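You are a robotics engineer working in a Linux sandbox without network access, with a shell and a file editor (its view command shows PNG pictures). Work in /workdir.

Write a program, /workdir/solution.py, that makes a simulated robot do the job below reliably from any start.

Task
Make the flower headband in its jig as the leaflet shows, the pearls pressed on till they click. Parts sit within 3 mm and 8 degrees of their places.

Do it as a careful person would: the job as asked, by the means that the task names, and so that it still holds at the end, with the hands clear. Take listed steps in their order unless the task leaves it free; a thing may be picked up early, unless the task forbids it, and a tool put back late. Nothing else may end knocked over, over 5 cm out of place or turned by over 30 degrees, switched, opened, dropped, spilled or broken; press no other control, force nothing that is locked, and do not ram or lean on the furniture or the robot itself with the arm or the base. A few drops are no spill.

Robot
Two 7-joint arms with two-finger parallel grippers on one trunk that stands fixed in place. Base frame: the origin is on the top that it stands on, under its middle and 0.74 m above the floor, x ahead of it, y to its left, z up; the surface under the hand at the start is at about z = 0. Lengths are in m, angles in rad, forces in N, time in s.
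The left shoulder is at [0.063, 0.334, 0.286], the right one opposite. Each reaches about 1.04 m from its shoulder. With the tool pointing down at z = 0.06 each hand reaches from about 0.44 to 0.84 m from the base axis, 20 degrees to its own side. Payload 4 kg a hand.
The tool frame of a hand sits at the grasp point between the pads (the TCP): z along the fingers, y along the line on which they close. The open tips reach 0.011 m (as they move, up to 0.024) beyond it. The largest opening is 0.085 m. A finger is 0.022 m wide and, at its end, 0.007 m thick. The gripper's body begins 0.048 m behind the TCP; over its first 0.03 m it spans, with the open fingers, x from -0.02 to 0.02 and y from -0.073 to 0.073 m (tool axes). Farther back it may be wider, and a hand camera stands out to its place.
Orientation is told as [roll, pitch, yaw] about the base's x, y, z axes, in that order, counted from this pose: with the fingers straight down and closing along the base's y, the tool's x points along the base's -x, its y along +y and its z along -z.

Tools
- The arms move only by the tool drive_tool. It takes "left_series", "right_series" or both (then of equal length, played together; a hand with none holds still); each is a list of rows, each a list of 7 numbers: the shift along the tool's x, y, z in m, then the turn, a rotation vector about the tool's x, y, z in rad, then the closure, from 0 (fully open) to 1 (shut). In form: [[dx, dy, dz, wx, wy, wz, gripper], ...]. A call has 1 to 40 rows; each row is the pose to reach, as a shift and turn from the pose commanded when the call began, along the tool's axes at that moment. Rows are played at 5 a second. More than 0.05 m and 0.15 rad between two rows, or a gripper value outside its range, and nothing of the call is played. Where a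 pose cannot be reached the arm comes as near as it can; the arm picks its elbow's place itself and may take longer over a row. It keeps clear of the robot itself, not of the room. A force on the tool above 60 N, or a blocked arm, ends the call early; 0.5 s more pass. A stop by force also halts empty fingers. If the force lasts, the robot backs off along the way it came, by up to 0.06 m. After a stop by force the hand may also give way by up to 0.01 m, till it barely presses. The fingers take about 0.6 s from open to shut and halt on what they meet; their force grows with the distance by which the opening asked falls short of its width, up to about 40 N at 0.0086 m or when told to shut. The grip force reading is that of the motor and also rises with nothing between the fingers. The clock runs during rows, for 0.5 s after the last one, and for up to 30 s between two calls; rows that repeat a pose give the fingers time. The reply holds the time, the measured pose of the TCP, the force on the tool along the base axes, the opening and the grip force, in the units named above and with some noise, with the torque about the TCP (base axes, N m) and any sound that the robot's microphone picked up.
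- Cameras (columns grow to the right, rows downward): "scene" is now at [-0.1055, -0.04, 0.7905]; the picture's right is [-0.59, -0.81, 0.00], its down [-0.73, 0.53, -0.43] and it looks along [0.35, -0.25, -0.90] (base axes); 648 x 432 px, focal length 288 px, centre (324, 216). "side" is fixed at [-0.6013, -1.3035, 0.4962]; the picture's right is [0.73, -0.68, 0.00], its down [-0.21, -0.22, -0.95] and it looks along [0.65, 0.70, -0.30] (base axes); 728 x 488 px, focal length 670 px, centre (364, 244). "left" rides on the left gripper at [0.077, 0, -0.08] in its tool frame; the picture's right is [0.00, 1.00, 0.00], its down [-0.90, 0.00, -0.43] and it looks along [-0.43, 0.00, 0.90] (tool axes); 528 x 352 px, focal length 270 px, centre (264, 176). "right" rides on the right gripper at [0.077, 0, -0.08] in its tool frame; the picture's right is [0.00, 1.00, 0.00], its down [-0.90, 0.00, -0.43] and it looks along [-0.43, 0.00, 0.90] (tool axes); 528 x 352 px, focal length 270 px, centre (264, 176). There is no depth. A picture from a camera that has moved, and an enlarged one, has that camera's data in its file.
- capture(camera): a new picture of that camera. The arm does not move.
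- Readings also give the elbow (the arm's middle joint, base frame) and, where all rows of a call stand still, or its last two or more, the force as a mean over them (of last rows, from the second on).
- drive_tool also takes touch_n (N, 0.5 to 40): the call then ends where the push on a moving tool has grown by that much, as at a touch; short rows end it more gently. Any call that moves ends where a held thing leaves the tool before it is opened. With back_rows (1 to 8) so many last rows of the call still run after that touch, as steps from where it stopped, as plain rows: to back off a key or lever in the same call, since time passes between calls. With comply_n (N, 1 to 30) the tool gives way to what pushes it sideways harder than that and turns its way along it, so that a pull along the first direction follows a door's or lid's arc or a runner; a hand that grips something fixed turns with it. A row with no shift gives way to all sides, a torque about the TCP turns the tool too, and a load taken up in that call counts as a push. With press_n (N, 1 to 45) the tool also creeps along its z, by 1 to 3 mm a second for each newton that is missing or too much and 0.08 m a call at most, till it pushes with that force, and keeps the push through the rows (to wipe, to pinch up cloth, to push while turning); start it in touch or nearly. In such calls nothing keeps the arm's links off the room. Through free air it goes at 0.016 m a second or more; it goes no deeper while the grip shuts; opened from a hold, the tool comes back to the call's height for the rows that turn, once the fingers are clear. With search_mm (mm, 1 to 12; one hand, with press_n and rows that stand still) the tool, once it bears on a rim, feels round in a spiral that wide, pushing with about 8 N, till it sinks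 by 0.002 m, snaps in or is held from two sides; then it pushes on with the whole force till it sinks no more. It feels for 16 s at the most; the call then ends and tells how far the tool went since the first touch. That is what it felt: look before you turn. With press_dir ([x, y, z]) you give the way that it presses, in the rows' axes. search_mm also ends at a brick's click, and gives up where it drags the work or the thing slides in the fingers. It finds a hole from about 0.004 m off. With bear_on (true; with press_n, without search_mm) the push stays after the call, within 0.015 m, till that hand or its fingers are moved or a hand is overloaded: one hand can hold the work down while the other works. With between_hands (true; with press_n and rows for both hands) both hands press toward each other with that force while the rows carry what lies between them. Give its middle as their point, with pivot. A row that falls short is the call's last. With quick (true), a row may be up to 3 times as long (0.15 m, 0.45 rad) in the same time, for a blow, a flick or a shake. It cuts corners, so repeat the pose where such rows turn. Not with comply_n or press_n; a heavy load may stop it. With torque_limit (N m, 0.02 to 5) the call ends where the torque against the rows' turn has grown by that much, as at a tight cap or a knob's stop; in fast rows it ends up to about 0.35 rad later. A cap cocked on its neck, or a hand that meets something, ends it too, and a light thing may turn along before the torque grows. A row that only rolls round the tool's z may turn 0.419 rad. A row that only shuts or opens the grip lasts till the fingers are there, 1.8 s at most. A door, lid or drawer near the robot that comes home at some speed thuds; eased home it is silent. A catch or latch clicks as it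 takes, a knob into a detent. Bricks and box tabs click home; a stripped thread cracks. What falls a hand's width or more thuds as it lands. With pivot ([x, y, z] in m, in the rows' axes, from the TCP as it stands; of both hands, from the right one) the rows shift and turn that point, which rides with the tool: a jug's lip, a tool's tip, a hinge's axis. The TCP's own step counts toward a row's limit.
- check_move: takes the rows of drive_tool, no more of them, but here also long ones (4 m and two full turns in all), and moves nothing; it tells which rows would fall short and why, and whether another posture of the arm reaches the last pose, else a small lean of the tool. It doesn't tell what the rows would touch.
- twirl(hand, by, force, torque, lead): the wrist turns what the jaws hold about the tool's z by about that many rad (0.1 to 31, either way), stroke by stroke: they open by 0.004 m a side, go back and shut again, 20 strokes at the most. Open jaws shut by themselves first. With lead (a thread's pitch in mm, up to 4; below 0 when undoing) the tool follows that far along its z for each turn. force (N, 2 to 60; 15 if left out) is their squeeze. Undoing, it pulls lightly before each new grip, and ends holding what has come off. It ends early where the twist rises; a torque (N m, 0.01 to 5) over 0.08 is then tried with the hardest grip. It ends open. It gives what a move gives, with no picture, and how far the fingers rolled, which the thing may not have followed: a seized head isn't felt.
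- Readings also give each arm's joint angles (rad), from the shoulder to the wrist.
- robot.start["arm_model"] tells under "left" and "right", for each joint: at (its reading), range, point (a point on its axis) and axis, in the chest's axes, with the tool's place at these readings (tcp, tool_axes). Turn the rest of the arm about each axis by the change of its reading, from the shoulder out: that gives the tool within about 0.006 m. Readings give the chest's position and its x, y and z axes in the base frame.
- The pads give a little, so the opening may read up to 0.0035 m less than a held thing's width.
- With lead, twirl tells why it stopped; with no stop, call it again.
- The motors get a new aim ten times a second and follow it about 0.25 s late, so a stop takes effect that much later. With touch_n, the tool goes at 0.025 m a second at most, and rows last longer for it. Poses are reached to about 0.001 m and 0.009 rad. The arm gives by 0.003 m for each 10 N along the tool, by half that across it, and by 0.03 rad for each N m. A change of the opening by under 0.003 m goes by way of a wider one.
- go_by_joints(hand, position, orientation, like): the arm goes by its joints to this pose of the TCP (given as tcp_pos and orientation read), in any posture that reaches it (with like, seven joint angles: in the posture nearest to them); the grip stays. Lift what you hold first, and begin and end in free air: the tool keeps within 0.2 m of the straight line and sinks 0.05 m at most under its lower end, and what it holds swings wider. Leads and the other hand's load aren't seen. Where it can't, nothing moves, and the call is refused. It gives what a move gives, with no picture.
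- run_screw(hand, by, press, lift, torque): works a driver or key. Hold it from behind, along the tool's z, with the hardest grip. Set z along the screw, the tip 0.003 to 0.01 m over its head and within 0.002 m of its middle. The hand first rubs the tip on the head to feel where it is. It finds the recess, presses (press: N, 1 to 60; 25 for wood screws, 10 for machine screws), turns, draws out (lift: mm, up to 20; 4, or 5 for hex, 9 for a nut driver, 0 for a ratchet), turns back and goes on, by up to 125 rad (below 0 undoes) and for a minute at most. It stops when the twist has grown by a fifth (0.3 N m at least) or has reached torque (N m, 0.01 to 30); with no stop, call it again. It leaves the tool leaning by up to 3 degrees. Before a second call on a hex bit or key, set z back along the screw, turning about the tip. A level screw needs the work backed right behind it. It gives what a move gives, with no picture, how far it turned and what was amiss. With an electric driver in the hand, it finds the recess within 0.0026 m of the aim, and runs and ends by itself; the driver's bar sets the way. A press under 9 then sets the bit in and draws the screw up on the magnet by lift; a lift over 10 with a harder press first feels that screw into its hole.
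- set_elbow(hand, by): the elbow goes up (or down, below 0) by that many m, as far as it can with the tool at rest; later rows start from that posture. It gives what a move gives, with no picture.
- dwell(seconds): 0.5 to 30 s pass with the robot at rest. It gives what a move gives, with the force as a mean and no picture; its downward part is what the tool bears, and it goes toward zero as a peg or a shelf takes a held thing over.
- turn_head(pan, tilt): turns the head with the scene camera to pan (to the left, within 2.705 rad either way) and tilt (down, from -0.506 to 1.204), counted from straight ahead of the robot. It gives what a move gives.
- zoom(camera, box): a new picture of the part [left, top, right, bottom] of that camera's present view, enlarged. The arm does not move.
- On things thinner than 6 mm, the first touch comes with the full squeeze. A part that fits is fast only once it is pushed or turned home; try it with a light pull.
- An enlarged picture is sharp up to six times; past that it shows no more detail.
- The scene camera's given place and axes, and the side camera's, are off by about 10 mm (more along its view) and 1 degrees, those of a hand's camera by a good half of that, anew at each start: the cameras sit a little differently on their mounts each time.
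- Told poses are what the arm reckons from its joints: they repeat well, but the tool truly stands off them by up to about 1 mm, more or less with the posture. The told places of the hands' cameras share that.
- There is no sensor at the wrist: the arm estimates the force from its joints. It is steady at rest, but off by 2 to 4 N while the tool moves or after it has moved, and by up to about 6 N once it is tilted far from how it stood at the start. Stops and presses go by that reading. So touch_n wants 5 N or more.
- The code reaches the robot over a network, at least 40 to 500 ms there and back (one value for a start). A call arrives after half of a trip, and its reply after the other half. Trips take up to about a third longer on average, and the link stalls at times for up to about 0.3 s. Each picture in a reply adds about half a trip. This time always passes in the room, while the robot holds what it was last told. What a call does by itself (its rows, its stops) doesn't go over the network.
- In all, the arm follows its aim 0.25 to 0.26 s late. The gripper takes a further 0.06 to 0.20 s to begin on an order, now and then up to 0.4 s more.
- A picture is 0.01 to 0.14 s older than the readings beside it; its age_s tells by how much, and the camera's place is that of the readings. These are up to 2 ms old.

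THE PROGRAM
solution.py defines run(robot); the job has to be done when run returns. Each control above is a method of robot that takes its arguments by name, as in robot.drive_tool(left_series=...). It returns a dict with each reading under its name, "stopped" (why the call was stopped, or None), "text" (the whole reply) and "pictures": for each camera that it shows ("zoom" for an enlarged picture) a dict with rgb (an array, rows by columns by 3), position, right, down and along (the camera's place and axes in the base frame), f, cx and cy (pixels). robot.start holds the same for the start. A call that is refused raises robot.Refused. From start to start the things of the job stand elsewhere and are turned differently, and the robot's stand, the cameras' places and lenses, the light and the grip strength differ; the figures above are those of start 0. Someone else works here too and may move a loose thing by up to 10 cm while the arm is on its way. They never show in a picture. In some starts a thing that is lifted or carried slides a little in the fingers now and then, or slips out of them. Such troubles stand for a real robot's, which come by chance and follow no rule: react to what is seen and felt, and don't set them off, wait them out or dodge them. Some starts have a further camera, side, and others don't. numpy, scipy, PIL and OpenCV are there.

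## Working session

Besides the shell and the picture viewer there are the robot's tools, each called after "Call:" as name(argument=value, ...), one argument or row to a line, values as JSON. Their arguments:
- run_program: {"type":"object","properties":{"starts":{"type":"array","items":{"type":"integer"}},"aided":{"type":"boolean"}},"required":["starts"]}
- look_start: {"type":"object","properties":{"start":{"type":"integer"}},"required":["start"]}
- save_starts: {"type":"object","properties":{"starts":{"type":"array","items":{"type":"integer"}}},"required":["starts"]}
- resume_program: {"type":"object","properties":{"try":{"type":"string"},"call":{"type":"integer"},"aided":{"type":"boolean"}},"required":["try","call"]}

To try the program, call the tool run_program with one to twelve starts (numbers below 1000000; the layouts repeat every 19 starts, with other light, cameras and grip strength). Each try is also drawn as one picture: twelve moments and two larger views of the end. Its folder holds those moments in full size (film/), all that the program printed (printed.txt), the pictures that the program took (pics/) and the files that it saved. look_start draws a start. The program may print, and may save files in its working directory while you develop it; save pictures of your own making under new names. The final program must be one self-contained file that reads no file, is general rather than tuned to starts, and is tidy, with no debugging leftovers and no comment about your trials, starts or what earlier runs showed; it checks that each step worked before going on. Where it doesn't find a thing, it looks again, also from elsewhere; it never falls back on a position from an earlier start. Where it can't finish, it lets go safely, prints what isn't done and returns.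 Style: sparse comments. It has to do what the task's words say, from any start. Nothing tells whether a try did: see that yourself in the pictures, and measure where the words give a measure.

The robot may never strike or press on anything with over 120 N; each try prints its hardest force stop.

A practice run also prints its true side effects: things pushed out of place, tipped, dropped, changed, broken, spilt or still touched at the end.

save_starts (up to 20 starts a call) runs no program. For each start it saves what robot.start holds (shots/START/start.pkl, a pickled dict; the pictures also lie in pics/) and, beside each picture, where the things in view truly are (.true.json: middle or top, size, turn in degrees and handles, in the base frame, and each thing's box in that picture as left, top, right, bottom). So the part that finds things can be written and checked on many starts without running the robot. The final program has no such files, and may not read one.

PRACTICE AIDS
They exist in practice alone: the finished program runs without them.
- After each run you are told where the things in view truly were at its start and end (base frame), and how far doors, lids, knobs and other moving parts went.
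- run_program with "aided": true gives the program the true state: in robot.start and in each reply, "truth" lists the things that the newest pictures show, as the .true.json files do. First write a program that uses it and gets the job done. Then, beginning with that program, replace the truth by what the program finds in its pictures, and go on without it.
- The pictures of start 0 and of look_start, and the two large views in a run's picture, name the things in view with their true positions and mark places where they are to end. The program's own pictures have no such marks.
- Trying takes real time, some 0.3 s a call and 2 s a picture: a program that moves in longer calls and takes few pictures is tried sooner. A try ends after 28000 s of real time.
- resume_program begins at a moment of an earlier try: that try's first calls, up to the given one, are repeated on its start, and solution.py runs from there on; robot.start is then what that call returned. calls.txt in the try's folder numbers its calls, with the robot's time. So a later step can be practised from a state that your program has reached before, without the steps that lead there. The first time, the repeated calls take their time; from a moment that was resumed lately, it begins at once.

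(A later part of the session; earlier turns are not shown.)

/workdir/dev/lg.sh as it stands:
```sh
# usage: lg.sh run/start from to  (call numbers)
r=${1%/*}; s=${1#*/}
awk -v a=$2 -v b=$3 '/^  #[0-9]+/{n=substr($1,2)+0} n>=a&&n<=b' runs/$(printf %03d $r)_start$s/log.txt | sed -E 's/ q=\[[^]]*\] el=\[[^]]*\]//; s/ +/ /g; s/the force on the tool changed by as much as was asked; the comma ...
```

Call:
run_program(
  starts=[19,20,22,23,26,27,30,34,35],
  aided=true,
)

```text
start 19: the program ran to its end; ended at 812 s after 533 calls; force stops 0; side effects: none; picture: runs/022_start19/film.png
truly, at the start (base frame, m): headband middle [0.228, -0.189, 0.019], turned 165.0 degrees; leaf ring middle [0.179, -0.692, 0.023], turned -118.0 degrees; large petal ring middle [0.087, -0.72, 0.023], turned -118.0 degrees; small petal ring middle [0.211, -0.632, 0.023], turned -118.0 degrees; medium petal ring middle [0.15, -0.6, 0.023], turned -118.0 degrees; small petal ring middle [0.148, -0.752, 0.023], turned -118.0 degrees; medium petal ring middle [0.27, -0.663, 0.023], turned -118.0 degrees; small petal ring middle [0.118, -0.66, 0.023], turned -118.0 degrees; snap pearl middle [0.404, -0.217, 0.027], turned 88.0 degrees; snap pearl middle [0.403, -0.267, 0.027], turned 88.0 degrees; snap pearl middle [0.401, -0.317, 0.027], turned 88.0 degrees; petal board middle [0.177, -0.691, 0.013], turned -118.0 degrees; screw finial middle [0.382, 0.015, 0.03], turned 90.0 degrees; round bead middle [0.382, 0.065, 0.028], turned -90.0 degrees; barrel bead middle [0.334, 0.015, 0.028], turned -90.0 degrees; round bead middle [0.382, 0.115, 0.028], turned -90.0 degrees
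truly, at the end (base frame, m): headband middle [0.292, -0.474, 0.031], turned -90.0 degrees; leaf ring middle [0.347, -0.474, 0.029], turned -90.0 degrees; large petal ring middle [0.347, -0.474, 0.035], turned -30.0 degrees; small petal ring middle [0.347, -0.474, 0.041], turned -90.0 degrees; medium petal ring middle [0.325, -0.42, 0.029], turned -90.0 degrees; small petal ring middle [0.325, -0.421, 0.035], turned -30.0 degrees; medium petal ring middle [0.325, -0.527, 0.029], turned -91.0 degrees; small petal ring middle [0.325, -0.528, 0.035], turned -91.0 degrees; snap pearl middle [0.404, -0.217, 0.027], turned 88.0 degrees; snap pearl middle [0.46, -0.562, 0.007], turned 48.0 degrees; snap pearl middle [0.401, -0.317, 0.027], turned 88.0 degrees

#313 pearl (right): no hand can take it to its place; looking again
#328 found pearl at [190.52 -87.22  -5.  ] tilt 0 (true 0, off [ 0.87 -0.17  0.  ])
#335 dragged pearl at [190.52 -87.22  -5.  ] tilt 0 (true 13, off [ 1.87 -0.17 -1.  ]) way [-0.97  0.26 -0.  ]
#351 found pearl at [190.45 -87.1   -5.  ] tilt 0 (true 0, off [ 0.79 -0.04  0.  ])
#351 pearl (right): no hand can take it to its place; looking again
#366 found pearl at [190.42 -87.02  -5.  ] tilt 0 (true 0, off [0.77 0.04 0.  ])
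#366 pearl (right): no hand can take it to its place; looking again
#381 found pearl at [190.32 -87.11  -5.  ] tilt 0 (true 0, off [ 0.66 -0.06  0.  ])
#388 dragged pearl at [190.32 -87.11  -5.  ] tilt 0 (true 9, off [ 0.66 -1.06 -1.  ]) way [-0.97  0.26 -0.  ]
#404 found pearl at [189.92 -86.41  -5.  ] tilt 0 (true 0, off [ 0.27 -0.35  0.  ])
#404 pearl (right): no hand can take it to its place; looking again
#419 found pearl at [189.95 -86.3   -5.  ] tilt 0 (true 0, off [ 0.29 -0.24  0.  ])
#419 pearl (right): no hand can take it to its place; looking again
#434 found pearl at [189.84 -86.39  -5.  ] tilt 0 (true 0, off [ 0.18 -0.33  0.  ])
#441 dragged pearl at [189.84 -86.39  -5.  ] tilt 0 (true 29, off [ 2.18 -0.33 -2.  ]) way [-0.97  0.26 -0.  ]
#457 found pearl at [189.51 -86.9   -5.  ] tilt 0 (true 0, off [-0.14  0.16  0.  ])
#457 pearl (right): no hand can take it to its place; looking again
#460 UNWIND right [-3.06  0.64 -2.03  1.59  0.58  1.82 -0.14]
#462     -> [-2.03 -0.05 -0.1   1.62 -0.01  1.58  0.7 ] 698.5
#476 found pearl at [189.7  -87.01  -5.  ] tilt 0 (true 0, off [0.04 0.05 0.  ])
#476 pearl (right): no hand can take it to its place; looking again
#491 found pearl at [189.59 -87.02  -5.  ] tilt 0 (true 0, off [-0.06  0.04  0.  ])
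#498 dragged pearl at [189.59 -87.02  -5.  ] tilt 0 (true 23, off [ 2.94 -0.96 -2.  ]) way [-0.97  0.26 -0.  ]
#514 found pearl at [189.96 -86.93  -5.  ] tilt 0 (true 0, off [0.3  0.13 0.  ])
#514 pearl (right): no hand can take it to its place; looking again
#529 found pearl at [190.07 -86.86  -5.  ] tilt 0 (true 0, off [0.41 0.19 0.  ])
#529 pearl (right): no hand can take it to its place; looking again
#530 Stopped: the pearl part would not go on. Not done: pearl (right), pearl (left), pearl (middle)
#533 SCORE ban 0.8/0/0/0; blu 1.5/0/-1/0; pur 1.6/0/0/0; gre 0.9/0/0/0; yel 0.8/0/-1/0; yel 0.9/0/0/0; pin 0.9/0/0/0; whi 0.9/0/0/0; pea 138.4/-38/0/0; pea 128.5/-18/0/0; pea 142.4/-44/0/0
#533 END todo=3 real=1021s cpu=62s

start 20: the program ran to its end; ended at 814 s after 503 calls; force stops 0; side effects: none; picture: runs/022_start20/film.png
truly, at the start (base frame, m): headband middle [0.192, 0.153, 0.019], turned 77.0 degrees; leaf ring middle [0.284, -0.327, 0.023], turned -97.0 degrees; large petal ring middle [0.207, -0.386, 0.023], turned -97.0 degrees; small petal ring middle [0.293, -0.26, 0.023], turned -97.0 degrees; medium petal ring middle [0.225, -0.251, 0.023], turned -97.0 degrees; small petal ring middle [0.276, -0.395, 0.023], turned -97.0 degrees; medium petal ring middle [0.359, -0.268, 0.023], turned -97.0 degrees; small petal ring middle [0.216, -0.319, 0.023], turned -97.0 degrees; snap pearl middle [0.39, 0.101, 0.027], turned 100.0 degrees; snap pearl middle [0.399, 0.052, 0.027], turned 100.0 degrees; leaflet middle [0.549, -0.103, 0.133], turned -87.0 degrees; pearl board middle [0.39, 0.101, 0.012], turned -80.0 degrees; petal board middle [0.281, -0.327, 0.013], turned -97.0 degrees
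truly, at the end (base frame, m): headband middle [0.292, -0.074, 0.031], turned -90.0 degrees; leaf ring middle [0.347, -0.074, 0.029], turned -90.0 degrees; large petal ring middle [0.347, -0.074, 0.035], turned -89.0 degrees; small petal ring middle [0.347, -0.074, 0.041], turned -89.0 degrees; medium petal ring middle [0.326, -0.021, 0.029], turned -91.0 degrees; small petal ring middle [0.325, -0.021, 0.035], turned -31.0 degrees; medium petal ring middle [0.326, -0.128, 0.029], turned -91.0 degrees; small petal ring middle [0.326, -0.127, 0.035], turned -91.0 degrees; snap pearl middle [0.326, -0.128, 0.045], turned 122.0 degrees; snap pearl middle [0.347, -0.074, 0.051], turned 115.0 degrees; snap pearl middle [0.326, -0.021, 0.045], turned 131.0 degrees
#139 relay green left tip 90 [-8.    0.   26.65]
#164 dragged green at [-10.14   0.39  26.65] tilt 90 (true 110, off [ 4.31 12.55  0.65]) way [-0.87 -0.5   0.  ]
#175 UNWIND right [ 0.62  0.09  2.68  1.63 -0.04  1.59 -1.06]
#177     -> [-1.75 -0.07  0.16  1.62  0.01  1.58 -1.22] 302.2
#182 found green at [-23.09 -12.85   3.  ] tilt 0 (true 180, off [0.37 0.29 0.  ])
#183 FACE green 180 seen True 
#184 relay green left tip 90 [-8.    0.   26.65]
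#208 dragged green at [-10.14   0.39  26.65] tilt 90 (true 69, off [6.31 7.55 0.65]) way [-0.87 -0.5   0.  ]
#220 found green at [-24.06  -8.24   3.  ] tilt 0 (true 0, off [0.4 0.9 0. ])
#221 FACE green 0 seen False 
#355 FOOT
#355 relay pearl left tip 0 [160.89  -6.99   2.  ]
#371 pearl (right): made-up; looking again
#387 found pearl at [159.09  -5.81  -5.  ] tilt 0 (true 0, off [0.54 0.6  0.  ])
#393 dragged pearl at [159.09  -5.81  -5.  ] tilt 0 (true 0, off [16.54  0.6   0.  ]) way [-1.  0.  0.]
#409 found pearl at [141.01  -5.81  -5.  ] tilt 0 (true 0, off [0.46 0.57 0.  ])
#503 SCORE ban 2.6/0/-0/0; blu 1.9/0/-1/0; pur 1.8/0/-1/0; gre 2.5/0/-0/0; yel 2.3/0/-1/0; yel 2.8/0/-1/0; pin 2.5/0/1/0; whi 2.5/0/1/0; pea 57.5/6/0/0; pea 1.8/0/0/0; pea 2.5/0/0/0
#503 END todo=0 real=1052s cpu=42s

start 22: the program ran to its end; ended at 816 s after 534 calls; force stops 0; side effects: none; picture: runs/022_start22/film.png
truly, at the start (base frame, m): headband middle [0.206, 0.189, 0.019], turned -152.0 degrees; leaf ring middle [0.312, -0.352, 0.023], turned -119.0 degrees; large petal ring middle [0.219, -0.378, 0.023], turned -119.0 degrees; small petal ring middle [0.345, -0.293, 0.023], turned -119.0 degrees; medium petal ring middle [0.285, -0.259, 0.023], turned -119.0 degrees; small petal ring middle [0.279, -0.412, 0.023], turned -119.0 degrees; medium petal ring middle [0.404, -0.325, 0.023], turned -119.0 degrees; small petal ring middle [0.252, -0.319, 0.023], turned -119.0 degrees; snap pearl middle [0.41, 0.208, 0.027], turned 91.0 degrees; snap pearl middle [0.411, 0.158, 0.027], turned 91.0 degrees; snap pearl middle [0.412, 0.108, 0.027], turned 91.0 degrees; leaflet middle [0.593, -0.003, 0.133], turned -80.0 degrees; pearl board middle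 [0.411, 0.158, 0.012], turned -89.0 degrees; petal board middle [0.309, -0.351, 0.013], turned -119.0 degrees; screw finial middle [0.382, 0.415, 0.03], turned 90.0 degrees; barrel bead middle [0.334, 0.415, 0.028], turned -90.0 degrees
truly, at the end (base frame, m): headband middle [0.291, -0.074, 0.031], turned -90.0 degrees; leaf ring middle [0.346, -0.075, 0.029], turned -45.0 degrees; large petal ring middle [0.346, -0.074, 0.035], turned -91.0 degrees; small petal ring middle [0.346, -0.074, 0.041], turned -90.0 degrees; medium petal ring middle [0.324, -0.021, 0.029], turned -90.0 degrees; small petal ring middle [0.324, -0.021, 0.035], turned -29.0 degrees; medium petal ring middle [0.324, -0.128, 0.029], turned -91.0 degrees; small petal ring middle [0.325, -0.128, 0.035], turned -88.0 degrees; snap pearl middle [0.325, -0.021, 0.045], turned 62.0 degrees; snap pearl middle [0.324, -0.128, 0.045], turned 104.0 degrees; snap pearl middle [0.346, -0.074, 0.051], turned 76.0 degrees
#140 relay green right tip 90 [-8.   -0.   26.65]
#164 dragged green at [-8.   -0.   26.65] tilt 90 (true 111, off [ -1.84 -13.     0.65]) way [-0.71  0.71  0.  ]
#175 UNWIND left [-0.19 -0.47  1.1   1.64  0.42  1.71 -0.8 ]
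#177     -> [-1.78 -0.07  0.13  1.62  0.01  1.58 -0.21] 268.0
#177 UNWIND right [-0.28 -0.4   1.12  1.64  0.36  1.67 -1.71]
#179     -> [-1.78 -0.07  0.12  1.62  0.02  1.58 -1.22] 274.0
#184 found green at [-6.33 16.98  3.  ] tilt 0 (true 180, off [-1.13 -0.03  0.  ])
#185 FACE green 180 seen True 
#189 relay green left tip 90 [-8.   -0.   26.65]
#216 dragged green at [-8.16  0.13 26.65] tilt 90 (true 68, off [11.   -0.87  0.65]) way [-0.97 -0.26  0.  ]
#227 UNWIND left [-2.86  0.83 -2.2   1.6   0.71  1.99  0.09]
#229     -> [-1.99 -0.06 -0.06  1.62 -0.    1.58  1.21] 364.6
#234 found green at [-26.68  -8.64   3.  ] tilt 0 (true 0, off [-0.53 -0.6   0.  ])
#235 FACE green 0 seen False 
#373 FOOT
#373 relay pearl left tip 0 [221.82  14.42   2.  ]
#390 pearl (right): made-up; looking again
#394 UNWIND left [-3.    0.71 -2.1   1.6   0.63  1.88  0.27]
#396     -> [-1.93 -0.06 -0.    1.63 -0.    1.57  1.21] 615.5
#396 UNWIND right [-2.86  0.83 -2.21  1.6   0.71  2.   -0.65]
#398     -> [-1.9  -0.07  0.02  1.62  0.    1.58  0.47] 623.2
#413 found pearl at [222.32  12.94  -5.  ] tilt 0 (true 0, off [-0.49 -0.54  0.  ])
#419 dragged pearl at [222.32  12.94  -5.  ] tilt 0 (true 0, off [14.51  4.46  0.  ]) way [-0.97 -0.26  0.  ]
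#423 UNWIND left [-2.98  0.7  -2.09  1.59  0.63  1.88  0.26]
#425     -> [-1.89 -0.06  0.02  1.62  0.01  1.58  1.19] 674.3
#440 found pearl at [204.49   8.08  -5.  ] tilt 0 (true 0, off [-1.33 -0.37  0.  ])
#534 SCORE ban 1.0/0/0/0; blu 0.8/0/-1/0; pur 0.9/0/0/0; gre 0.2/0/0/0; yel 0.8/0/2/0; yel 0.9/0/1/0; pin 1.2/0/-1/0; whi 1.2/0/0/0; pea 0.8/0/0/0; pea 0.7/0/0/0; pea 1.2/0/0/0
#534 END todo=0 real=1070s cpu=42s

start 23: the program ran to its end; ended at 795 s after 581 calls; force stops 0; side effects: none; picture: runs/022_start23/film.png
truly, at the start (base frame, m): headband middle [0.196, 0.304, 0.019], turned -1.0 degrees; leaf ring middle [0.312, -0.243, 0.023], turned -107.0 degrees; large petal ring middle [0.226, -0.287, 0.023], turned -107.0 degrees; small petal ring middle [0.332, -0.178, 0.023], turned -107.0 degrees; medium petal ring middle [0.266, -0.157, 0.023], turned -107.0 degrees; small petal ring middle [0.292, -0.308, 0.023], turned -107.0 degrees; medium petal ring middle [0.396, -0.198, 0.023], turned -107.0 degrees; small petal ring middle [0.246, -0.222, 0.023], turned -107.0 degrees; snap pearl middle [0.373, 0.237, 0.027], turned 104.0 degrees; snap pearl middle [0.385, 0.189, 0.027], turned 104.0 degrees; snap pearl middle [0.398, 0.141, 0.027], turned 104.0 degrees; leaflet middle [0.584, 0.058, 0.133], turned -93.0 degrees; pearl board middle [0.385, 0.189, 0.012], turned -76.0 degrees; petal board middle [0.309, -0.242, 0.013], turned -107.0 degrees; screw finial middle [0.382, 0.515, 0.03], turned 90.0 degrees; barrel bead middle [0.334, 0.515, 0.028], turned -90.0 degrees
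truly, at the end (base frame, m): headband middle [0.292, 0.024, 0.031], turned -90.0 degrees; leaf ring middle [0.347, 0.025, 0.029], turned -89.0 degrees; large petal ring middle [0.347, 0.025, 0.035], turned -89.0 degrees; small petal ring middle [0.346, 0.024, 0.041], turned -89.0 degrees; medium petal ring middle [0.325, 0.078, 0.029], turned -91.0 degrees; small petal ring middle [0.325, 0.078, 0.035], turned -91.0 degrees; medium petal ring middle [0.325, -0.029, 0.029], turned -90.0 degrees; small petal ring middle [0.325, -0.029, 0.035], turned -90.0 degrees; snap pearl middle [0.325, 0.078, 0.045], turned 62.0 degrees; snap pearl middle [0.325, -0.029, 0.045], turned 134.0 degrees; snap pearl middle [0.347, 0.024, 0.051], turned 90.0 degrees
#137 relay green right tip 90 [-8.    0.   26.65]
#161 dragged green at [-8.34  0.42 26.65] tilt 90 (true 111, off [  4.65 -12.08   0.65]) way [-0.86  0.5   0.  ]
#172 UNWIND left [-0.   -0.64  1.02  1.64  0.56  1.83 -2.04]
#174     -> [-1.83 -0.07  0.09  1.62  0.01  1.58 -1.21] 244.3
#174 UNWIND right [-0.22 -0.45  1.12  1.64  0.4   1.7  -1.76]
#176     -> [-1.79 -0.06  0.13  1.62  0.    1.58 -1.19] 250.3
#181 found green at [-24.92   9.41   3.  ] tilt 0 (true 180, off [ 0.03 -0.17  0.  ])
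#182 FACE green 180 seen True 
#188 relay green right tip 90 [-8.    0.   26.65]
#213 dragged green at [-8.34  0.42 26.65] tilt 90 (true 69, off [ 9.65 -2.08  0.65]) way [-0.96  0.26  0.  ]
#225 found green at [-22.92  -4.03   3.  ] tilt 0 (true 0, off [0.09 0.4  0.  ])
#226 FACE green 0 seen False 
#356 FOOT
#356 relay pearl left tip 0 [205.08 -28.35   2.  ]
#373 pearl (right): made-up; looking again
#377 UNWIND left [-2.99  0.7  -2.09  1.6   0.63  1.88  0.27]
#379     -> [-1.98 -0.06 -0.05  1.62 -0.01  1.58  1.21] 521.8
#394 found pearl at [205.1  -26.87  -5.  ] tilt 0 (true 0, off [0.21 0.64 0.  ])
#401 dragged pearl at [205.1  -26.87  -5.  ] tilt 0 (true 0, off [15.21  0.64  0.  ]) way [-1.  0.  0.]
#405 UNWIND left [-2.99  0.7  -2.09  1.59  0.63  1.89  0.27]
#407     -> [-1.9  -0.06  0.01  1.62  0.01  1.58  1.2 ] 578.5
#422 found pearl at [188.17 -26.62  -5.  ] tilt 0 (true 0, off [0.28 0.82 0.  ])
#480 pearl (left): it did not click; looking again
#498 UNWIND left [-2.95  0.75 -2.13  1.6   0.66  1.92  0.21]
#500     -> [-2.01 -0.06 -0.08  1.62  0.    1.58  1.21] 703.5
#514 found pearl at [49.11 46.49 32.81] tilt 0 (true 0, off [-0.13  0.26 -0.19])
#581 SCORE ban 1.5/-0/-0/0; blu 1.5/-0/-0/0; pur 1.3/-0/-1/0; gre 0.9/-0/1/0; yel 1.5/-0/-0/0; yel 1.3/-0/-1/0; pin 0.9/-0/1/0; whi 2.1/-0/1/0; pea 1.5/-0/0/0; pea 1.3/-0/0/0; pea 1.9/-0/0/0
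#581 END todo=0 real=1092s cpu=49s

start 26: the program ran to its end; ended at 653 s after 513 calls; force stops 0; side effects: none; picture: runs/022_start26/film.png
truly, at the start (base frame, m): headband middle [0.214, 0.283, 0.019], turned 155.0 degrees; leaf ring middle [0.278, -0.249, 0.023], turned -82.0 degrees; large petal ring middle [0.219, -0.326, 0.023], turned -82.0 degrees; small petal ring middle [0.269, -0.181, 0.023], turned -82.0 degrees; medium petal ring middle [0.2, -0.191, 0.023], turned -82.0 degrees; small petal ring middle [0.287, -0.316, 0.023], turned -82.0 degrees; medium petal ring middle [0.335, -0.172, 0.023], turned -82.0 degrees; small petal ring middle [0.209, -0.258, 0.023], turned -82.0 degrees; snap pearl middle [0.384, 0.349, 0.027], turned 99.0 degrees; snap pearl middle [0.391, 0.3, 0.027], turned 99.0 degrees; snap pearl middle [0.399, 0.25, 0.027], turned 99.0 degrees; pearl board middle [0.391, 0.3, 0.012], turned -81.0 degrees; leaflet middle [0.57, 0.017, 0.133], turned -80.0 degrees; petal board middle [0.275, -0.249, 0.013], turned -82.0 degrees; screw finial middle [0.382, 0.515, 0.03], turned 90.0 degrees; round bead middle [0.382, 0.565, 0.028], turned -90.0 degrees
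truly, at the end (base frame, m): headband middle [0.292, 0.024, 0.031], turned -90.0 degrees; leaf ring middle [0.348, 0.024, 0.029], turned -90.0 degrees; large petal ring middle [0.348, 0.025, 0.035], turned -30.0 degrees; small petal ring middle [0.347, 0.025, 0.041], turned -46.0 degrees; medium petal ring middle [0.325, 0.078, 0.029], turned -18.0 degrees; small petal ring middle [0.325, 0.078, 0.035], turned -29.0 degrees; medium petal ring middle [0.326, -0.029, 0.029], turned -89.0 degrees; small petal ring middle [0.326, -0.029, 0.035], turned -89.0 degrees; snap pearl middle [0.326, 0.078, 0.045], turned 54.0 degrees; snap pearl middle [0.347, 0.024, 0.051], turned 55.0 degrees; snap pearl middle [0.326, -0.029, 0.045], turned 129.0 degrees
#145 relay green right tip 90 [-8.    0.   26.65]
#169 dragged green at [-7.78 -0.14 26.65] tilt 90 (true 111, off [12.62  2.45  0.65]) way [-0.86  0.5  -0.  ]
#181 found green at [-27.81   6.22   3.  ] tilt 0 (true 180, off [0.56 0.7  0.  ])
#182 FACE green 180 seen True 
#183 relay green right tip 90 [-8.    0.   26.65]
#207 dragged green at [-7.78 -0.14 26.65] tilt 90 (true 70, off [ 9.62 -0.55  0.65]) way [-0.86  0.5  -0.  ]
#219 found green at [-31.83   4.8    3.  ] tilt 0 (true 0, off [0.55 0.26 0.  ])
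#220 FACE green 0 seen False 
#355 FOOT
#355 relay pearl right tip 0 [181.36  21.77   2.  ]
#373 pearl (right): made-up; looking again
#392 found pearl at [181.73  20.72  -5.  ] tilt 0 (true 0, off [1.03 1.33 0.  ])
#398 dragged pearl at [181.73  20.72  -5.  ] tilt 0 (true 0, off [17.03  6.33  0.  ]) way [-0.97 -0.25 -0.  ]
#402 UNWIND left [-2.89  0.81 -2.19  1.6   0.7   1.98  0.12]
#404     -> [-1.99 -0.06 -0.06  1.62  0.    1.58  1.21] 538.0
#419 found pearl at [164.04  15.29  -5.  ] tilt 0 (true 0, off [0.37 0.8  0.  ])
#513 SCORE ban 1.7/-0/-0/0; blu 1.4/0/1/0; pur 1.5/-0/-0/0; gre 2.1/0/-0/0; yel 1.4/0/1/0; yel 1.5/-0/1/0; pin 1.2/0/-0/0; whi 1.1/0/-1/0; pea 1.4/0/0/0; pea 1.5/-0/0/0; pea 2.1/0/0/0
#513 END todo=0 real=936s cpu=41s

start 27: the program ran to its end; ended at 504 s after 394 calls; force stops 0; side effects: none; picture: runs/022_start27/film.png
truly, at the start (base frame, m): headband middle [0.19, -0.104, 0.019], turned 43.0 degrees; leaf ring middle [0.238, -0.635, 0.023], turned -115.0 degrees; large petal ring middle [0.147, -0.668, 0.023], turned -115.0 degrees; small petal ring middle [0.267, -0.574, 0.023], turned -115.0 degrees; medium petal ring middle [0.204, -0.545, 0.023], turned -115.0 degrees; small petal ring middle [0.21, -0.697, 0.023], turned -115.0 degrees; medium petal ring middle [0.328, -0.602, 0.023], turned -115.0 degrees; small petal ring middle [0.176, -0.606, 0.023], turned -115.0 degrees; snap pearl middle [0.432, -0.095, 0.027], turned 96.0 degrees; snap pearl middle [0.437, -0.144, 0.027], turned 96.0 degrees; snap pearl middle [0.442, -0.194, 0.027], turned 96.0 degrees; pearl board middle [0.437, -0.144, 0.012], turned -84.0 degrees; screw finial middle [0.382, 0.115, 0.03], turned 90.0 degrees; barrel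 bead middle [0.334, 0.115, 0.028], turned -90.0 degrees; spacer bead middle [0.286, 0.115, 0.024], turned -90.0 degrees; round bead middle [0.382, 0.165, 0.028], turned -90.0 degrees
truly, at the end (base frame, m): headband middle [0.291, -0.374, 0.031], turned -89.0 degrees; leaf ring middle [0.346, -0.374, 0.029], turned -89.0 degrees; large petal ring middle [0.346, -0.374, 0.035], turned -29.0 degrees; small petal ring middle [0.346, -0.374, 0.041], turned -91.0 degrees; medium petal ring middle [0.324, -0.321, 0.029], turned -17.0 degrees; small petal ring middle [0.325, -0.428, 0.035], turned -33.0 degrees; medium petal ring middle [0.325, -0.428, 0.029], turned -91.0 degrees; small petal ring middle [0.324, -0.321, 0.035], turned -29.0 degrees; snap pearl middle [0.325, -0.427, 0.045], turned 36.0 degrees; snap pearl middle [0.346, -0.373, 0.051], turned 69.0 degrees; snap pearl middle [0.324, -0.32, 0.045], turned 83.0 degrees
#93 straightened band jig
#375 straightened band jig
#394 SCORE ban 2.5/0/1/0; blu 1.8/0/-1/0; pur 2.9/0/1/0; gre 2.6/0/1/0; yel 1.8/0/-3/0; yel 2.9/0/1/0; pin 2.6/0/1/0; whi 2.6/0/-1/0; pea 2.3/0/0/0; pea 3.3/0/0/0; pea 3.2/0/0/0
#394 END todo=0 real=743s cpu=38s

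start 30: the program ran to its end; ended at 763 s after 520 calls; force stops 0; side effects: none; picture: runs/022_start30/film.png
truly, at the start (base frame, m): headband middle [0.249, 0.43, 0.019], turned -56.0 degrees; leaf ring middle [0.196, -0.134, 0.023], turned -72.0 degrees; large petal ring middle [0.152, -0.22, 0.023], turned -72.0 degrees; small petal ring middle [0.175, -0.069, 0.023], turned -72.0 degrees; medium petal ring middle [0.11, -0.091, 0.023], turned -72.0 degrees; small petal ring middle [0.218, -0.198, 0.023], turned -72.0 degrees; medium petal ring middle [0.239, -0.048, 0.023], turned -72.0 degrees; small petal ring middle [0.131, -0.155, 0.023], turned -72.0 degrees; snap pearl middle [0.395, 0.447, 0.027], turned 98.0 degrees; snap pearl middle [0.402, 0.397, 0.027], turned 98.0 degrees; snap pearl middle [0.409, 0.348, 0.027], turned 98.0 degrees; screw finial middle [0.382, 0.615, 0.03], turned 90.0 degrees; barrel bead middle [0.334, 0.615, 0.028], turned -90.0 degrees; round bead middle [0.382, 0.665, 0.028], turned -90.0 degrees; leaflet middle [0.556, 0.076, 0.133], turned -87.0 degrees; spacer bead middle [0.334, 0.665, 0.024], turned -90.0 degrees
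truly, at the end (base frame, m): headband middle [0.292, 0.124, 0.031], turned -90.0 degrees; leaf ring middle [0.347, 0.125, 0.029], turned -134.0 degrees; large petal ring middle [0.347, 0.125, 0.035], turned -30.0 degrees; small petal ring middle [0.347, 0.125, 0.041], turned -45.0 degrees; medium petal ring middle [0.325, 0.178, 0.029], turned -17.0 degrees; small petal ring middle [0.325, 0.178, 0.035], turned -30.0 degrees; medium petal ring middle [0.326, 0.071, 0.029], turned -18.0 degrees; small petal ring middle [0.325, 0.071, 0.035], turned -30.0 degrees; snap pearl middle [0.347, 0.125, 0.051], turned 38.0 degrees; snap pearl middle [0.325, 0.178, 0.045], turned 53.0 degrees; snap pearl middle [0.325, 0.071, 0.045], turned 117.0 degrees
#132 relay green left tip 90 [-8.    0.   26.65]
#158 dragged green at [-8.    0.   26.65] tilt 90 (true 111, off [-2.78 13.93  0.65]) way [-0.5  -0.87  0.  ]
#169 UNWIND right [-0.01 -0.64  1.02  1.64  0.56  1.83 -2.04]
#171     -> [-1.79 -0.07  0.12  1.62  0.01  1.58 -1.21] 240.0
#176 found green at [ -6.64 -20.1    3.  ] tilt 0 (true 180, off [0.59 0.84 0.  ])
#177 FACE green 180 seen True 
#181 relay green left tip 90 [-8.    0.   26.65]
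#208 dragged green at [-8.    0.   26.65] tilt 90 (true 69, off [10.22  5.93  0.65]) way [-0.71 -0.71  0.  ]
#219 UNWIND left [-2.87  0.83 -2.21  1.6   0.71  2.    0.1 ]
#221     -> [-1.96 -0.07 -0.03  1.62 -0.01  1.58  1.21] 330.2
#226 found green at [-23.08 -17.5    3.  ] tilt 0 (true 0, off [0.14 1.43 0.  ])
#227 FACE green 0 seen False 
#357 FOOT
#357 relay pearl left tip 0 [169.97 -73.26   2.  ]
#374 pearl (right): made-up; looking again
#378 UNWIND left [-2.98  0.72 -2.1   1.59  0.64  1.9   0.25]
#380     -> [-1.87 -0.06  0.05  1.62  0.01  1.59  1.19] 559.1
#380 UNWIND right [-2.93  0.76 -2.14  1.59  0.67  1.93 -0.59]
#382     -> [-1.92 -0.05  0.    1.61  0.    1.59  0.41] 566.5
#397 found pearl at [169.61 -76.23  -5.  ] tilt 0 (true 0, off [-0.15  0.74  0.  ])
#404 dragged pearl at [169.61 -76.23  -5.  ] tilt 0 (true 0, off [16.85  1.74  0.  ]) way [-1.  0.  0.]
#408 UNWIND left [-3.    0.7  -2.09  1.59  0.63  1.88  0.27]
#410     -> [-1.86 -0.06  0.06  1.62  0.01  1.58  1.2 ] 625.1
#425 found pearl at [151.33 -76.58  -5.  ] tilt 0 (true 0, off [0.57 1.38 0.  ])
#520 SCORE ban 1.9/0/-0/0; blu 1.5/0/-0/0; pur 1.6/0/1/0; gre 1.0/0/1/0; yel 1.6/0/-0/0; yel 1.6/0/-0/0; pin 1.0/0/-0/0; whi 1.0/0/-0/0; pea 1.6/0/0/0; pea 1.6/0/0/0; pea 1.0/0/0/0
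#520 END todo=0 real=1016s cpu=41s

start 34: the program ran to its end; ended at 791 s after 515 calls; force stops 0; side effects: none; picture: runs/022_start34/film.png
truly, at the start (base frame, m): headband middle [0.197, -0.148, 0.019], turned 146.0 degrees; leaf ring middle [0.219, -0.656, 0.023], turned -80.0 degrees; large petal ring middle [0.163, -0.735, 0.023], turned -80.0 degrees; small petal ring middle [0.207, -0.589, 0.023], turned -80.0 degrees; medium petal ring middle [0.139, -0.601, 0.023], turned -80.0 degrees; small petal ring middle [0.23, -0.723, 0.023], turned -80.0 degrees; medium petal ring middle [0.273, -0.578, 0.023], turned -80.0 degrees; small petal ring middle [0.151, -0.668, 0.023], turned -80.0 degrees; snap pearl middle [0.385, -0.092, 0.027], turned 80.0 degrees; snap pearl middle [0.376, -0.141, 0.027], turned 80.0 degrees; snap pearl middle [0.367, -0.191, 0.027], turned 80.0 degrees; petal board middle [0.216, -0.657, 0.013], turned -80.0 degrees; screw finial middle [0.382, 0.115, 0.03], turned 90.0 degrees; round bead middle [0.382, 0.165, 0.028], turned -90.0 degrees; barrel bead middle [0.334, 0.115, 0.028], turned -90.0 degrees; pearl board middle [0.376, -0.141, 0.012], turned -100.0 degrees
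truly, at the end (base frame, m): headband middle [0.291, -0.376, 0.031], turned -90.0 degrees; leaf ring middle [0.346, -0.377, 0.029], turned -90.0 degrees; large petal ring middle [0.346, -0.377, 0.035], turned -28.0 degrees; small petal ring middle [0.346, -0.377, 0.041], turned 1.0 degrees; medium petal ring middle [0.325, -0.323, 0.029], turned -18.0 degrees; small petal ring middle [0.325, -0.322, 0.035], turned -29.0 degrees; medium petal ring middle [0.324, -0.43, 0.029], turned -91.0 degrees; small petal ring middle [0.325, -0.43, 0.035], turned -31.0 degrees; snap pearl middle [0.325, -0.323, 0.045], turned 51.0 degrees; snap pearl middle [0.324, -0.43, 0.045], turned 36.0 degrees; snap pearl middle [0.346, -0.376, 0.051], turned 51.0 degrees
#143 relay green right tip 90 [-8.    0.   26.65]
#174 dragged green at [-8.   -0.   26.65] tilt 90 (true 107, off [ 5.23 -6.86 -0.35]) way [0.26 0.97 0.  ]
#196 found green at [-17.25  23.47   8.15] tilt 12 (true 168, off [ 0.07  0.65 -0.85])
#197 FACE green 168 seen True 
#198 relay green left tip 12 [-8. -0.  3.]
#226 found green at [-7.41  0.57  3.  ] tilt 0 (true 180, off [-0.18  0.71  0.  ])
#227 FACE green 180 seen True 
#231 relay green right tip 90 [-8.    0.   26.65]
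#261 dragged green at [-8.   -0.   26.65] tilt 90 (true 0, off [ 8.23 16.14 23.65]) way [-0.5  -0.87 -0.  ]
#273 found green at [-16.57 -15.07   3.  ] tilt 0 (true 0, off [-0.4   1.11  0.  ])
#274 FACE green 0 seen False 
#496 straightened band jig
#515 SCORE ban 1.1/0/0/0; blu 1.5/0/-1/0; pur 1.4/0/0/0; gre 1.8/0/0/0; yel 1.5/0/-1/0; yel 0.4/0/1/0; pin 1.8/0/2/0; whi 1.8/0/1/0; pea 1.5/0/0/0; pea 1.4/0/0/0; pea 0.8/0/0/0
#515 END todo=0 real=1034s cpu=54s

start 35: the program ran to its end; ended at 420 s after 359 calls; force stops 0; side effects: none; picture: runs/022_start35/film.png
truly, at the start (base frame, m): headband middle [0.134, -0.161, 0.019], turned -55.0 degrees; leaf ring middle [0.327, -0.658, 0.023], turned -90.0 degrees; large petal ring middle [0.258, -0.726, 0.023], turned -90.0 degrees; small petal ring middle [0.326, -0.59, 0.023], turned -90.0 degrees; medium petal ring middle [0.257, -0.59, 0.023], turned -90.0 degrees; small petal ring middle [0.327, -0.726, 0.023], turned -90.0 degrees; medium petal ring middle [0.393, -0.589, 0.023], turned -90.0 degrees; small petal ring middle [0.258, -0.658, 0.023], turned -90.0 degrees; snap pearl middle [0.462, -0.112, 0.027], turned 66.0 degrees; snap pearl middle [0.441, -0.158, 0.027], turned 66.0 degrees; snap pearl middle [0.42, -0.203, 0.027], turned 66.0 degrees; pearl board middle [0.441, -0.158, 0.012], turned -114.0 degrees; petal board middle [0.324, -0.658, 0.013], turned -90.0 degrees; screw finial middle [0.382, 0.115, 0.03], turned 90.0 degrees; round bead middle [0.382, 0.165, 0.028], turned -90.0 degrees; barrel bead middle [0.334, 0.115, 0.028], turned -90.0 degrees
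truly, at the end (base frame, m): headband middle [0.292, -0.375, 0.031], turned -90.0 degrees; leaf ring middle [0.347, -0.375, 0.029], turned -45.0 degrees; large petal ring middle [0.347, -0.376, 0.035], turned -30.0 degrees; small petal ring middle [0.347, -0.375, 0.041], turned -45.0 degrees; medium petal ring middle [0.326, -0.322, 0.029], turned -18.0 degrees; small petal ring middle [0.325, -0.429, 0.035], turned -30.0 degrees; medium petal ring middle [0.325, -0.429, 0.029], turned -90.0 degrees; small petal ring middle [0.326, -0.322, 0.035], turned -30.0 degrees; snap pearl middle [0.347, -0.375, 0.051], turned 19.0 degrees; snap pearl middle [0.325, -0.429, 0.045], turned 21.0 degrees; snap pearl middle [0.326, -0.322, 0.045], turned 50.0 degrees
#359 SCORE ban 0.5/0/-0/0; blu 0.8/0/-0/0; pur 0.5/0/-0/0; gre 0.4/0/-0/0; yel 0.8/0/-0/0; yel 0.5/0/-0/0; pin 0.8/0/-0/0; whi 0.4/0/-0/0; pea 0.8/0/0/0; pea 0.5/0/0/0; pea 0.4/0/0/0
#359 END todo=0 real=630s cpu=32s
```

```bash
cd /workdir && sh dev/lg.sh 22/23 455 481 200; echo; grep -n "calibrate arc x6\|calibrate arc x5" runs/022_start34/log.txt | cut -c1-200
```

```text
 #455 t=643.1 l n=3 p=[373.4 237.6 63. ] w=27.5 F=[0.2, 0.8, 0.6] 
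 err=[-0.02 0.51 -0.25] [-0.11 0. -0.17]
 #456 t=645.0 l n=6 p=[373.3 237.3 45.6] w=27.5 F=[0.4, 0.1, -0.4] {'touch_n': 8} 
 err=[-0.12 0.21 0.35] [-0.11 0 0.29]
 #457 t=646.6 l n=3 p=[373.3 237.2 45.7] w=16.0 F=[0.5, -0.5, -0.6] 
 #458 t=648.1 l n=4 p=[373.9 236.7 53.5] w=16.0 F=[0.1, 0.2, -1.1] 
 err=[ 0.48 -0.39 0.25] [-0.11 0.11 0.29]
 #459 t=649.5 l n=4 p=[373.6 237.3 93.7] w=16.0 F=[-2.3, 2.0, -0.1] 
 err=[-0.11 0.44 0.1 ] [-0.05 -0.07 0.11]
 #461 t=651.5 l n=6 p=[341.3 93.4 93.7] w=16.0 F=[-1.7, 3.0, -0.6] 
 #462 pic 94 left thread
 fit78 _fmeasure pearl p=[347.42 99.64 66.22] yaw=-29.6 tilt=0.1 d=[ 2.98 8.05 -8.8 ] [0. 0. 0.] shares=[0.69, 0.67] | truth d=[ 6.42 5.64 -8.78] yaw=75.0 tilt=0
 fit79 _fmeasure yellow p=[324.66 78.87 35. ] yaw=89.7 tilt=0.0 d=[-0.42 0.46 0 ] [0 0. -0.54] shares=[1.0, 1.0, 1.0] | truth d=[-0.34 -0.13 0 ] yaw=-90.0 tilt=0
 #463 t=653.3 l n=4 p=[319. 73.5 90.6] w=16.0 F=[0.1, 0.5, -0.6] 
 err=[-0.42 0.16 0.42] [0 -0.06 -0.16]
 #464 t=654.4 l n=2 p=[319.8 73.9 84.8] w=16.0 F=[-0.6, 0.6, 1.8] 
 err=[ 0.38 0.56 -0.38] [0 -0.06 -0.16]
 #465 t=655.4 l n=2 p=[319.9 73.4 80.5] w=16.0 F=[-0.1, 2.1, 0.7] 
 err=[0.48 0.06 0.32] [0 -0.06 -0.16]
 #466 t=657.5 l n=7 p=[319.3 72.9 72.3] w=16.0 F=[-1.0, 1.5, 0.8] {'touch_n': 10} 
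 err=[-0.12 -0.44 0.12] [ 0.06 -0.11 0.41]
 #467 t=658.5 l n=2 p=[319.3 72.8 72.4] w=16.0 F=[-0.8, 1.3, 0.8] 
 err=[-0.58 -0.96 0.22] [ 0.06 -0.11 0.41]
 #468 t=660.3 l n=6 p=[319.1 72.9 66.5] w=16.0 F=[-2.6, -0.9, -0.8] {'touch_n': 14} 
 err=[-0.78 -0.86 0.32] [0.06 0. 0.41]
 #469 t=661.8 l n=3 p=[319.9 73.2 66.1] w=23.5 F=[-1.3, 1.4, -0.5] 
 #470 t=663.4 l n=5 p=[325.5 78.2 64.2] w=23.5 F=[-0.3, -0.3, -1.2] 
 err=[-0.15 -0.42 -0.4 ] [0.06 0. 0.41]
 #471 t=664.9 l n=3 p=[325.5 78.1 64.2] w=15.5 F=[0.1, -0.2, -1.4] 
 #472 t=666.5 l n=5 p=[325.8 77.6 63.5] w=15.5 F=[-2.4, 1.4, 9.6] {'touch_n': 14} 
 err=[ 0.24 -0.77 4.9 ] [0.14 0.23 0.16]
 #473 t=668.6 l n=3 p=[326. 77.6 63.8] w=24.5 F=[-1.3, -0.1, -1.8] 
 #474 t=670.3 l n=5 p=[325.3 78.6 64.3] w=24.5 F=[-1.0, 1.7, -1.2] 
 err=[-0.35 -0.02 -0.3 ] [0.23 0.23 0.01]
 #475 t=671.9 l n=3 p=[325.4 78.5 64.2] w=15.5 F=[-1.9, 1.5, -0.9] 
 #476 t=673.5 l n=5 p=[325.8 77.9 63.4] w=15.5 F=[-3.7, -0.4, 12.0] {'touch_n': 14} 
 err=[ 0.36 -0.71 4.8 ] [0.15 0.38 0. ]
 #477 t=675.4 l n=3 p=[325.9 77.9 63.8] w=24.5 F=[-1.6, 1.2, 1.3] 
 #478 t=677.0 l n=5 p=[325.5 77.9 65.3] w=24.5 F=[-0.8, 0.6, -0.6] 
 err=[-0.15 -0.72 0.7 ] [0 0.23 0.07]
 #479 t=678.7 l n=3 p=[325.5 78. 65.2] w=15.5 F=[-1.1, 0.7, -0.1] 
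 #480 t=680.3 l n=3 p=[325.6 78. 65.1] w=23.5 F=[-0.2, 0.5, -0.5] 
!! pearl (left): it did not click; looking again
 #481 t=682.2 l n=6 p=[325.6 78.2 124.9] w=23.5 F=[-0.2, 1.2, -2.1] 
 err=[ 0.04 0.01 -0.12] [-0.23 -0.25 0.03]

25:    fit4 calibrate arc x5 p=[ 270.25 -374.55   12.  ] yaw=2.0 d=[0.   0.07 0.  ] [-0. -0.  0.] share=0.95 [ 4.22 -2.3  -6.05 -3.33 -6.62  3.9 ] 
28:    fit5 calibrate arc x6 p=[ 270.14 -374.6    12.  ] yaw=2.0 d=[-0.11 -0.04  0.  ] [-0.  0.  0.] share=0.92 [ 4.36 -2.97 -6.08 -5.89 -6.95  4.94] 
30:    fit7 calibrate arc x6 p=[ 270.13 -374.6    12.  ] yaw=-0.2 d=[-0.01 -0.    0.  ] [-0.  0.  0.] share=0.92 [ 4.35 -2.97 -6.08 -5.89 -6.95  4.96] 
48:    fit12 calibrate arc x5 p=[ 269.22 -374.94   12.  ] yaw=0.0 d=[-0.08 -0.44  0.  ] [ 0. -0.  0.] share=0.69 [ 1.05  6.67 -1.34  8.47 -5.3  15.07] 
51:    fit13 calibrate arc x6 p=[ 269.24 -374.9    12.  ] yaw=0.0 d=[ 0.02  0.03 -0.  ] [-0. -0.  0.] share=0.76 [ 1.3   6.42 -1.57  7.06 -6.72 14.95] 
53:    fit15 calibrate arc x6 p=[ 269.23 -374.89   12.  ] yaw=-0.2 d=[-0.01  0.01 -0.  ] [-0.  0.  0.] share=0.77 [ 1.52  6.27 -1.71  6.22 -7.84 14.96] 
```

```bash
cd /workdir && sh dev/lg.sh 22/34 470 515 175 | grep -v "err=" 
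```

```text
 #470 t=736.6 r n=2 p=[ 347.2 -376.5 78.6] w=16.0 F=[1.4, -1.1, 0.1] 
 #471 t=738.8 r n=7 p=[ 347. -376.9 71.8] w=16.0 F=[2.1, -2.6, 1.7] {'touch_n': 10} 
 #472 t=740.0 r n=2 p=[ 347.1 -377. 71.9] w=16.0 F=[2.0, -2.5, 1.4] 
 #473 t=741.8 r n=5 p=[ 347. -376.6 70. ] w=16.0 F=[0.0, -0.3, 13.3] {'touch_n': 14} ['heard: snap']
 #474 t=743.0 r n=2 p=[ 346.7 -376.3 70.8] w=16.0 F=[1.0, -1.2, 1.3] 
 #475 t=744.8 r n=3 p=[ 346.7 -376.3 70.5] w=24.0 F=[0.3, -0.8, 0.6] 
 #476 t=746.6 r n=5 p=[ 346.8 -376.7 131.1] w=24.0 F=[2.2, -1.9, -0.5] 
 #478 t=750.0 r n=11 p=[ 298.2 -341.2 137.1] w=85.2 F=[-1.0, -1.6, 0.6] 
 #479 pic 104 right observe
 fit313 _fmeasure band p=[ 270.18 -374.1 11.9 ] yaw=-1.1 tilt=3.8 d=[ 0.95 0.8 -0.1 ] [-1.65 3.38 -0.91] shares=[0.62, 0.82] | truth d=[-0.82 0.52 -0.1 ] yaw=-91.0 tilt=0
 plan right lean=6 hold=[ 11.69 -60.42 26.93] w=0.005 twist=26->30
 #482 t=756.2 r n=19 p=[ 282.4 -434.7 100. ] w=18.8 F=[0.2, -0.2, 0.7] 
 #483 pic 105 right grasp
 fit314 _fmeasure band p=[ 269.66 -373.49 11.82] yaw=-1.6 tilt=0.3 d=[-0.53 0.59 -0.09] [ 2.03 -3.43 -0.44] shares=[0.42, 0.64, 0.65] | truth d=[-1.35 1.12 -0.18] yaw=-91.0 ti
 #484 t=758.3 r n=3 p=[ 278.9 -435.2 68.7] w=18.8 F=[1.8, -0.2, 1.3] 
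 #485 t=759.7 r n=3 p=[ 280. -434.3 57. ] w=18.8 F=[-0.3, -1.6, 0.2] 
 #486 t=761.7 r n=6 p=[ 279.7 -434.6 38.8] w=18.8 F=[0.7, -2.0, 1.6] {'touch_n': 8} 
 #487 t=763.5 r n=3 p=[ 280. -434.7 38.8] w=5.2 F=[0.7, -1.5, 1.6] 
 #488 t=765.0 r n=3 p=[ 278.3 -436.6 39.5] w=5.2 F=[0.7, -0.8, 3.2] {'touch_n': 12} 
 #489 t=766.6 r n=3 p=[ 278.4 -436.6 38.2] w=12.8 F=[0.9, -1.5, 0.6] 
 #490 t=768.6 r n=6 p=[ 278.8 -436. 98. ] w=12.8 F=[0.7, -0.8, 0.4] 
 #492 t=772.1 r n=12 p=[ 280.1 -409.2 138.1] w=85.2 F=[1.1, -1.0, 0.6] 
 #493 pic 106 right observe
 fit315 _fmeasure band p=[ 268.06 -375.01 12. ] yaw=-0.4 tilt=0.0 d=[-1.17 -0.13 0 ] [ 0. 0 -0.2] shares=[0.58, 0.62, 0.62] | truth d=[-0.94 0.99 0 ] yaw=-90.0 tilt=0
 #494 pic 107 right observe
 fit316 _fmeasure blue p=[ 323.15 -428.76 29. ] yaw=-18.8 tilt=0.0 d=[-1.14 -0.56 0 ] [ 0. 0. -0.62] shares=[0.96, 1.0, 1.0] | truth d=[-0.85 1.24 0 ] yaw=-91.0 tilt=0
 #495 pic 108 right observe
 fit317 _fmeasure purple p=[ 324.21 -322.6 30.49] yaw=-18.4 tilt=0.0 d=[-0.28 -1.12 1.49] [ 0. 0 -0.18] shares=[1.0, 1.0, 1.0] | truth d=[-0.79 0.4 1.49] yaw=-18.0 tilt=0
 #496 pic 109 right observe
 fit318 _fmeasure green p=[ 345.13 -375.98 29. ] yaw=-179.9 tilt=0.0 d=[1.09 0.79 0. ] [0 0 0.28] shares=[1.0, 1.0, 1.0] | truth d=[-0.87 1.02 0. ] yaw=-90.0 tilt=0
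!! straightened band jig
 #498 t=776.3 r n=2 p=[ 279.4 -409.9 136.7] w=85.2 F=[-0.1, -1.6, 1.7] 
 #499 pic 110 right observe
 fit319 _fmeasure band p=[ 268.03 -374.61 12. ] yaw=-0.5 tilt=0.0 d=[-1.2 0.27 0 ] [ 0. 0 -0.23] shares=[0.59, 0.57, 0.61] | truth d=[-0.97 1.39 0 ] yaw=-90.0 tilt=0
 #500 pic 111 right observe
 fit320 _fmeasure blue p=[ 323.09 -428.44 29. ] yaw=-18.9 tilt=0.0 d=[-1.3 -0.27 0 ] [ 0. 0. -0.69] shares=[0.97, 1.0, 1.0] | truth d=[-0.91 1.56 0 ] yaw=-91.0 tilt=0
 #501 pic 112 right observe
 fit321 _fmeasure purple p=[ 324.15 -322.25 30.26] yaw=-18.3 tilt=0.0 d=[-0.44 -0.81 1.26] [ 0. 0. -0.08] shares=[1.0, 1.0, 1.0] | truth d=[-0.85 0.75 1.26] yaw=-18.0 tilt=0
 #502 pic 113 right observe
 fit322 _fmeasure green p=[ 345.09 -375.62 29. ] yaw=-180.0 tilt=0.0 d=[1.14 0.44 0. ] [ 0. 0 0.23] shares=[1.0, 1.0, 1.0] | truth d=[-0.91 1.38 0. ] yaw=-90.0 tilt=0
 #503 pic 114 right observe
 fit323 _fmeasure blue p=[ 323.08 -428.39 29. ] yaw=-18.9 tilt=0.0 d=[-1.32 -0.22 0 ] [ 0. 0. -0.68] shares=[0.97, 1.0, 1.0] | truth d=[-0.92 1.61 0 ] yaw=-91.0 tilt=0
 #504 pic 115 right observe
 fit324 _fmeasure purple p=[ 324.26 -322.25 30.19] yaw=-18.3 tilt=0.0 d=[-0.34 -0.77 1.19] [ 0. 0. -0.1] shares=[1.0, 1.0, 1.0] | truth d=[-0.74 0.75 1.19] yaw=-18.0 tilt=0
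 #505 pic 116 right observe
 fit325 _fmeasure green p=[ 345.17 -375.6 29. ] yaw=-180.0 tilt=0.0 d=[1.06 0.42 0. ] [0 0 0.25] shares=[1.0, 1.0, 1.0] | truth d=[-0.83 1.4 0. ] yaw=-90.0 tilt=0
 #506 pic 117 right observe
 fit326 _fmeasure yellow p=[ 323.46 -428.46 35. ] yaw=-30.5 tilt=0.0 d=[-0.89 -0.36 0. ] [0 0 -0.27] shares=[1.0, 1.0, 1.0] | truth d=[-1.54 1.54 0. ] yaw=-31.0 tilt=0
 #507 pic 118 right observe
 fit327 _fmeasure yellow p=[ 324.06 -321.39 35. ] yaw=151.4 tilt=0.0 d=[ 0.78 0.19 0 ] [0 0 1.65] shares=[0.96, 0.96, 0.96] | truth d=[-0.94 0.61 0 ] yaw=-29.0 tilt=0
 #508 pic 119 right observe
 fit328 _fmeasure pink p=[ 345.26 -375.65 35. ] yaw=-28.6 tilt=0.0 d=[-0.6 -0.89 0 ] [0. 0. 1.65] shares=[1.0, 1.0, 1.0] | truth d=[-0.74 1.35 0 ] yaw=-28.0 tilt=0
 #509 pic 120 right observe
 fit329 _fmeasure white p=[ 345.31 -375.76 41. ] yaw=0.8 tilt=0.0 d=[-0.92 -0.57 0 ] [0. 0. 1.02] shares=[1.0, 1.0, 1.0] | truth d=[-0.69 1.24 0 ] yaw=1.0 tilt=0
 #510 pic 121 right observe
 fit330 _fmeasure pearl p=[ 323.07 -428.82 45. ] yaw=-45.2 tilt=0.0 d=[-0.78 -1.11 0. ] [0 0. -0.] shares=[0.97, 0.97, 0.97] | truth d=[-0.93 1.18 0. ] yaw=36.0 tilt=0
 #511 pic 122 right observe
 fit331 _fmeasure pearl p=[ 324.21 -321.91 45. ] yaw=-30.2 tilt=0.0 d=[-0.39 -0.57 0. ] [ 0. 0 0.] shares=[0.97, 0.97, 1.0] | truth d=[-0.79 1.09 0. ] yaw=51.0 tilt=0
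 #512 pic 123 right observe
 fit332 _fmeasure pearl p=[ 345.2 -375.63 51. ] yaw=-30.2 tilt=0.0 d=[-0.67 -0.9 0. ] [0. 0. 0.] shares=[0.74, 0.74, 0.74] | truth d=[-0.8 0.37 0. ] yaw=51.0 tilt=0
 #514 t=790.1 r n=19 p=[ -40.4 -603.1 399.6] w=85.2 F=[1.0, -1.0, 0.6] 
 #515 pic 124 scene <module>
!! SCORE ban 1.1/0/0/0; blu 1.5/0/-1/0; pur 1.4/0/0/0; gre 1.8/0/0/0; yel 1.5/0/-1/0; yel 0.4/0/1/0; pin 1.8/0/2/0; whi 1.8/0/1/0; pea 1.5/0/0/0; pea 1.4/0/0/0; pea 0.8/0/0/0
!! END todo=0 real=1034s cpu=54s
```

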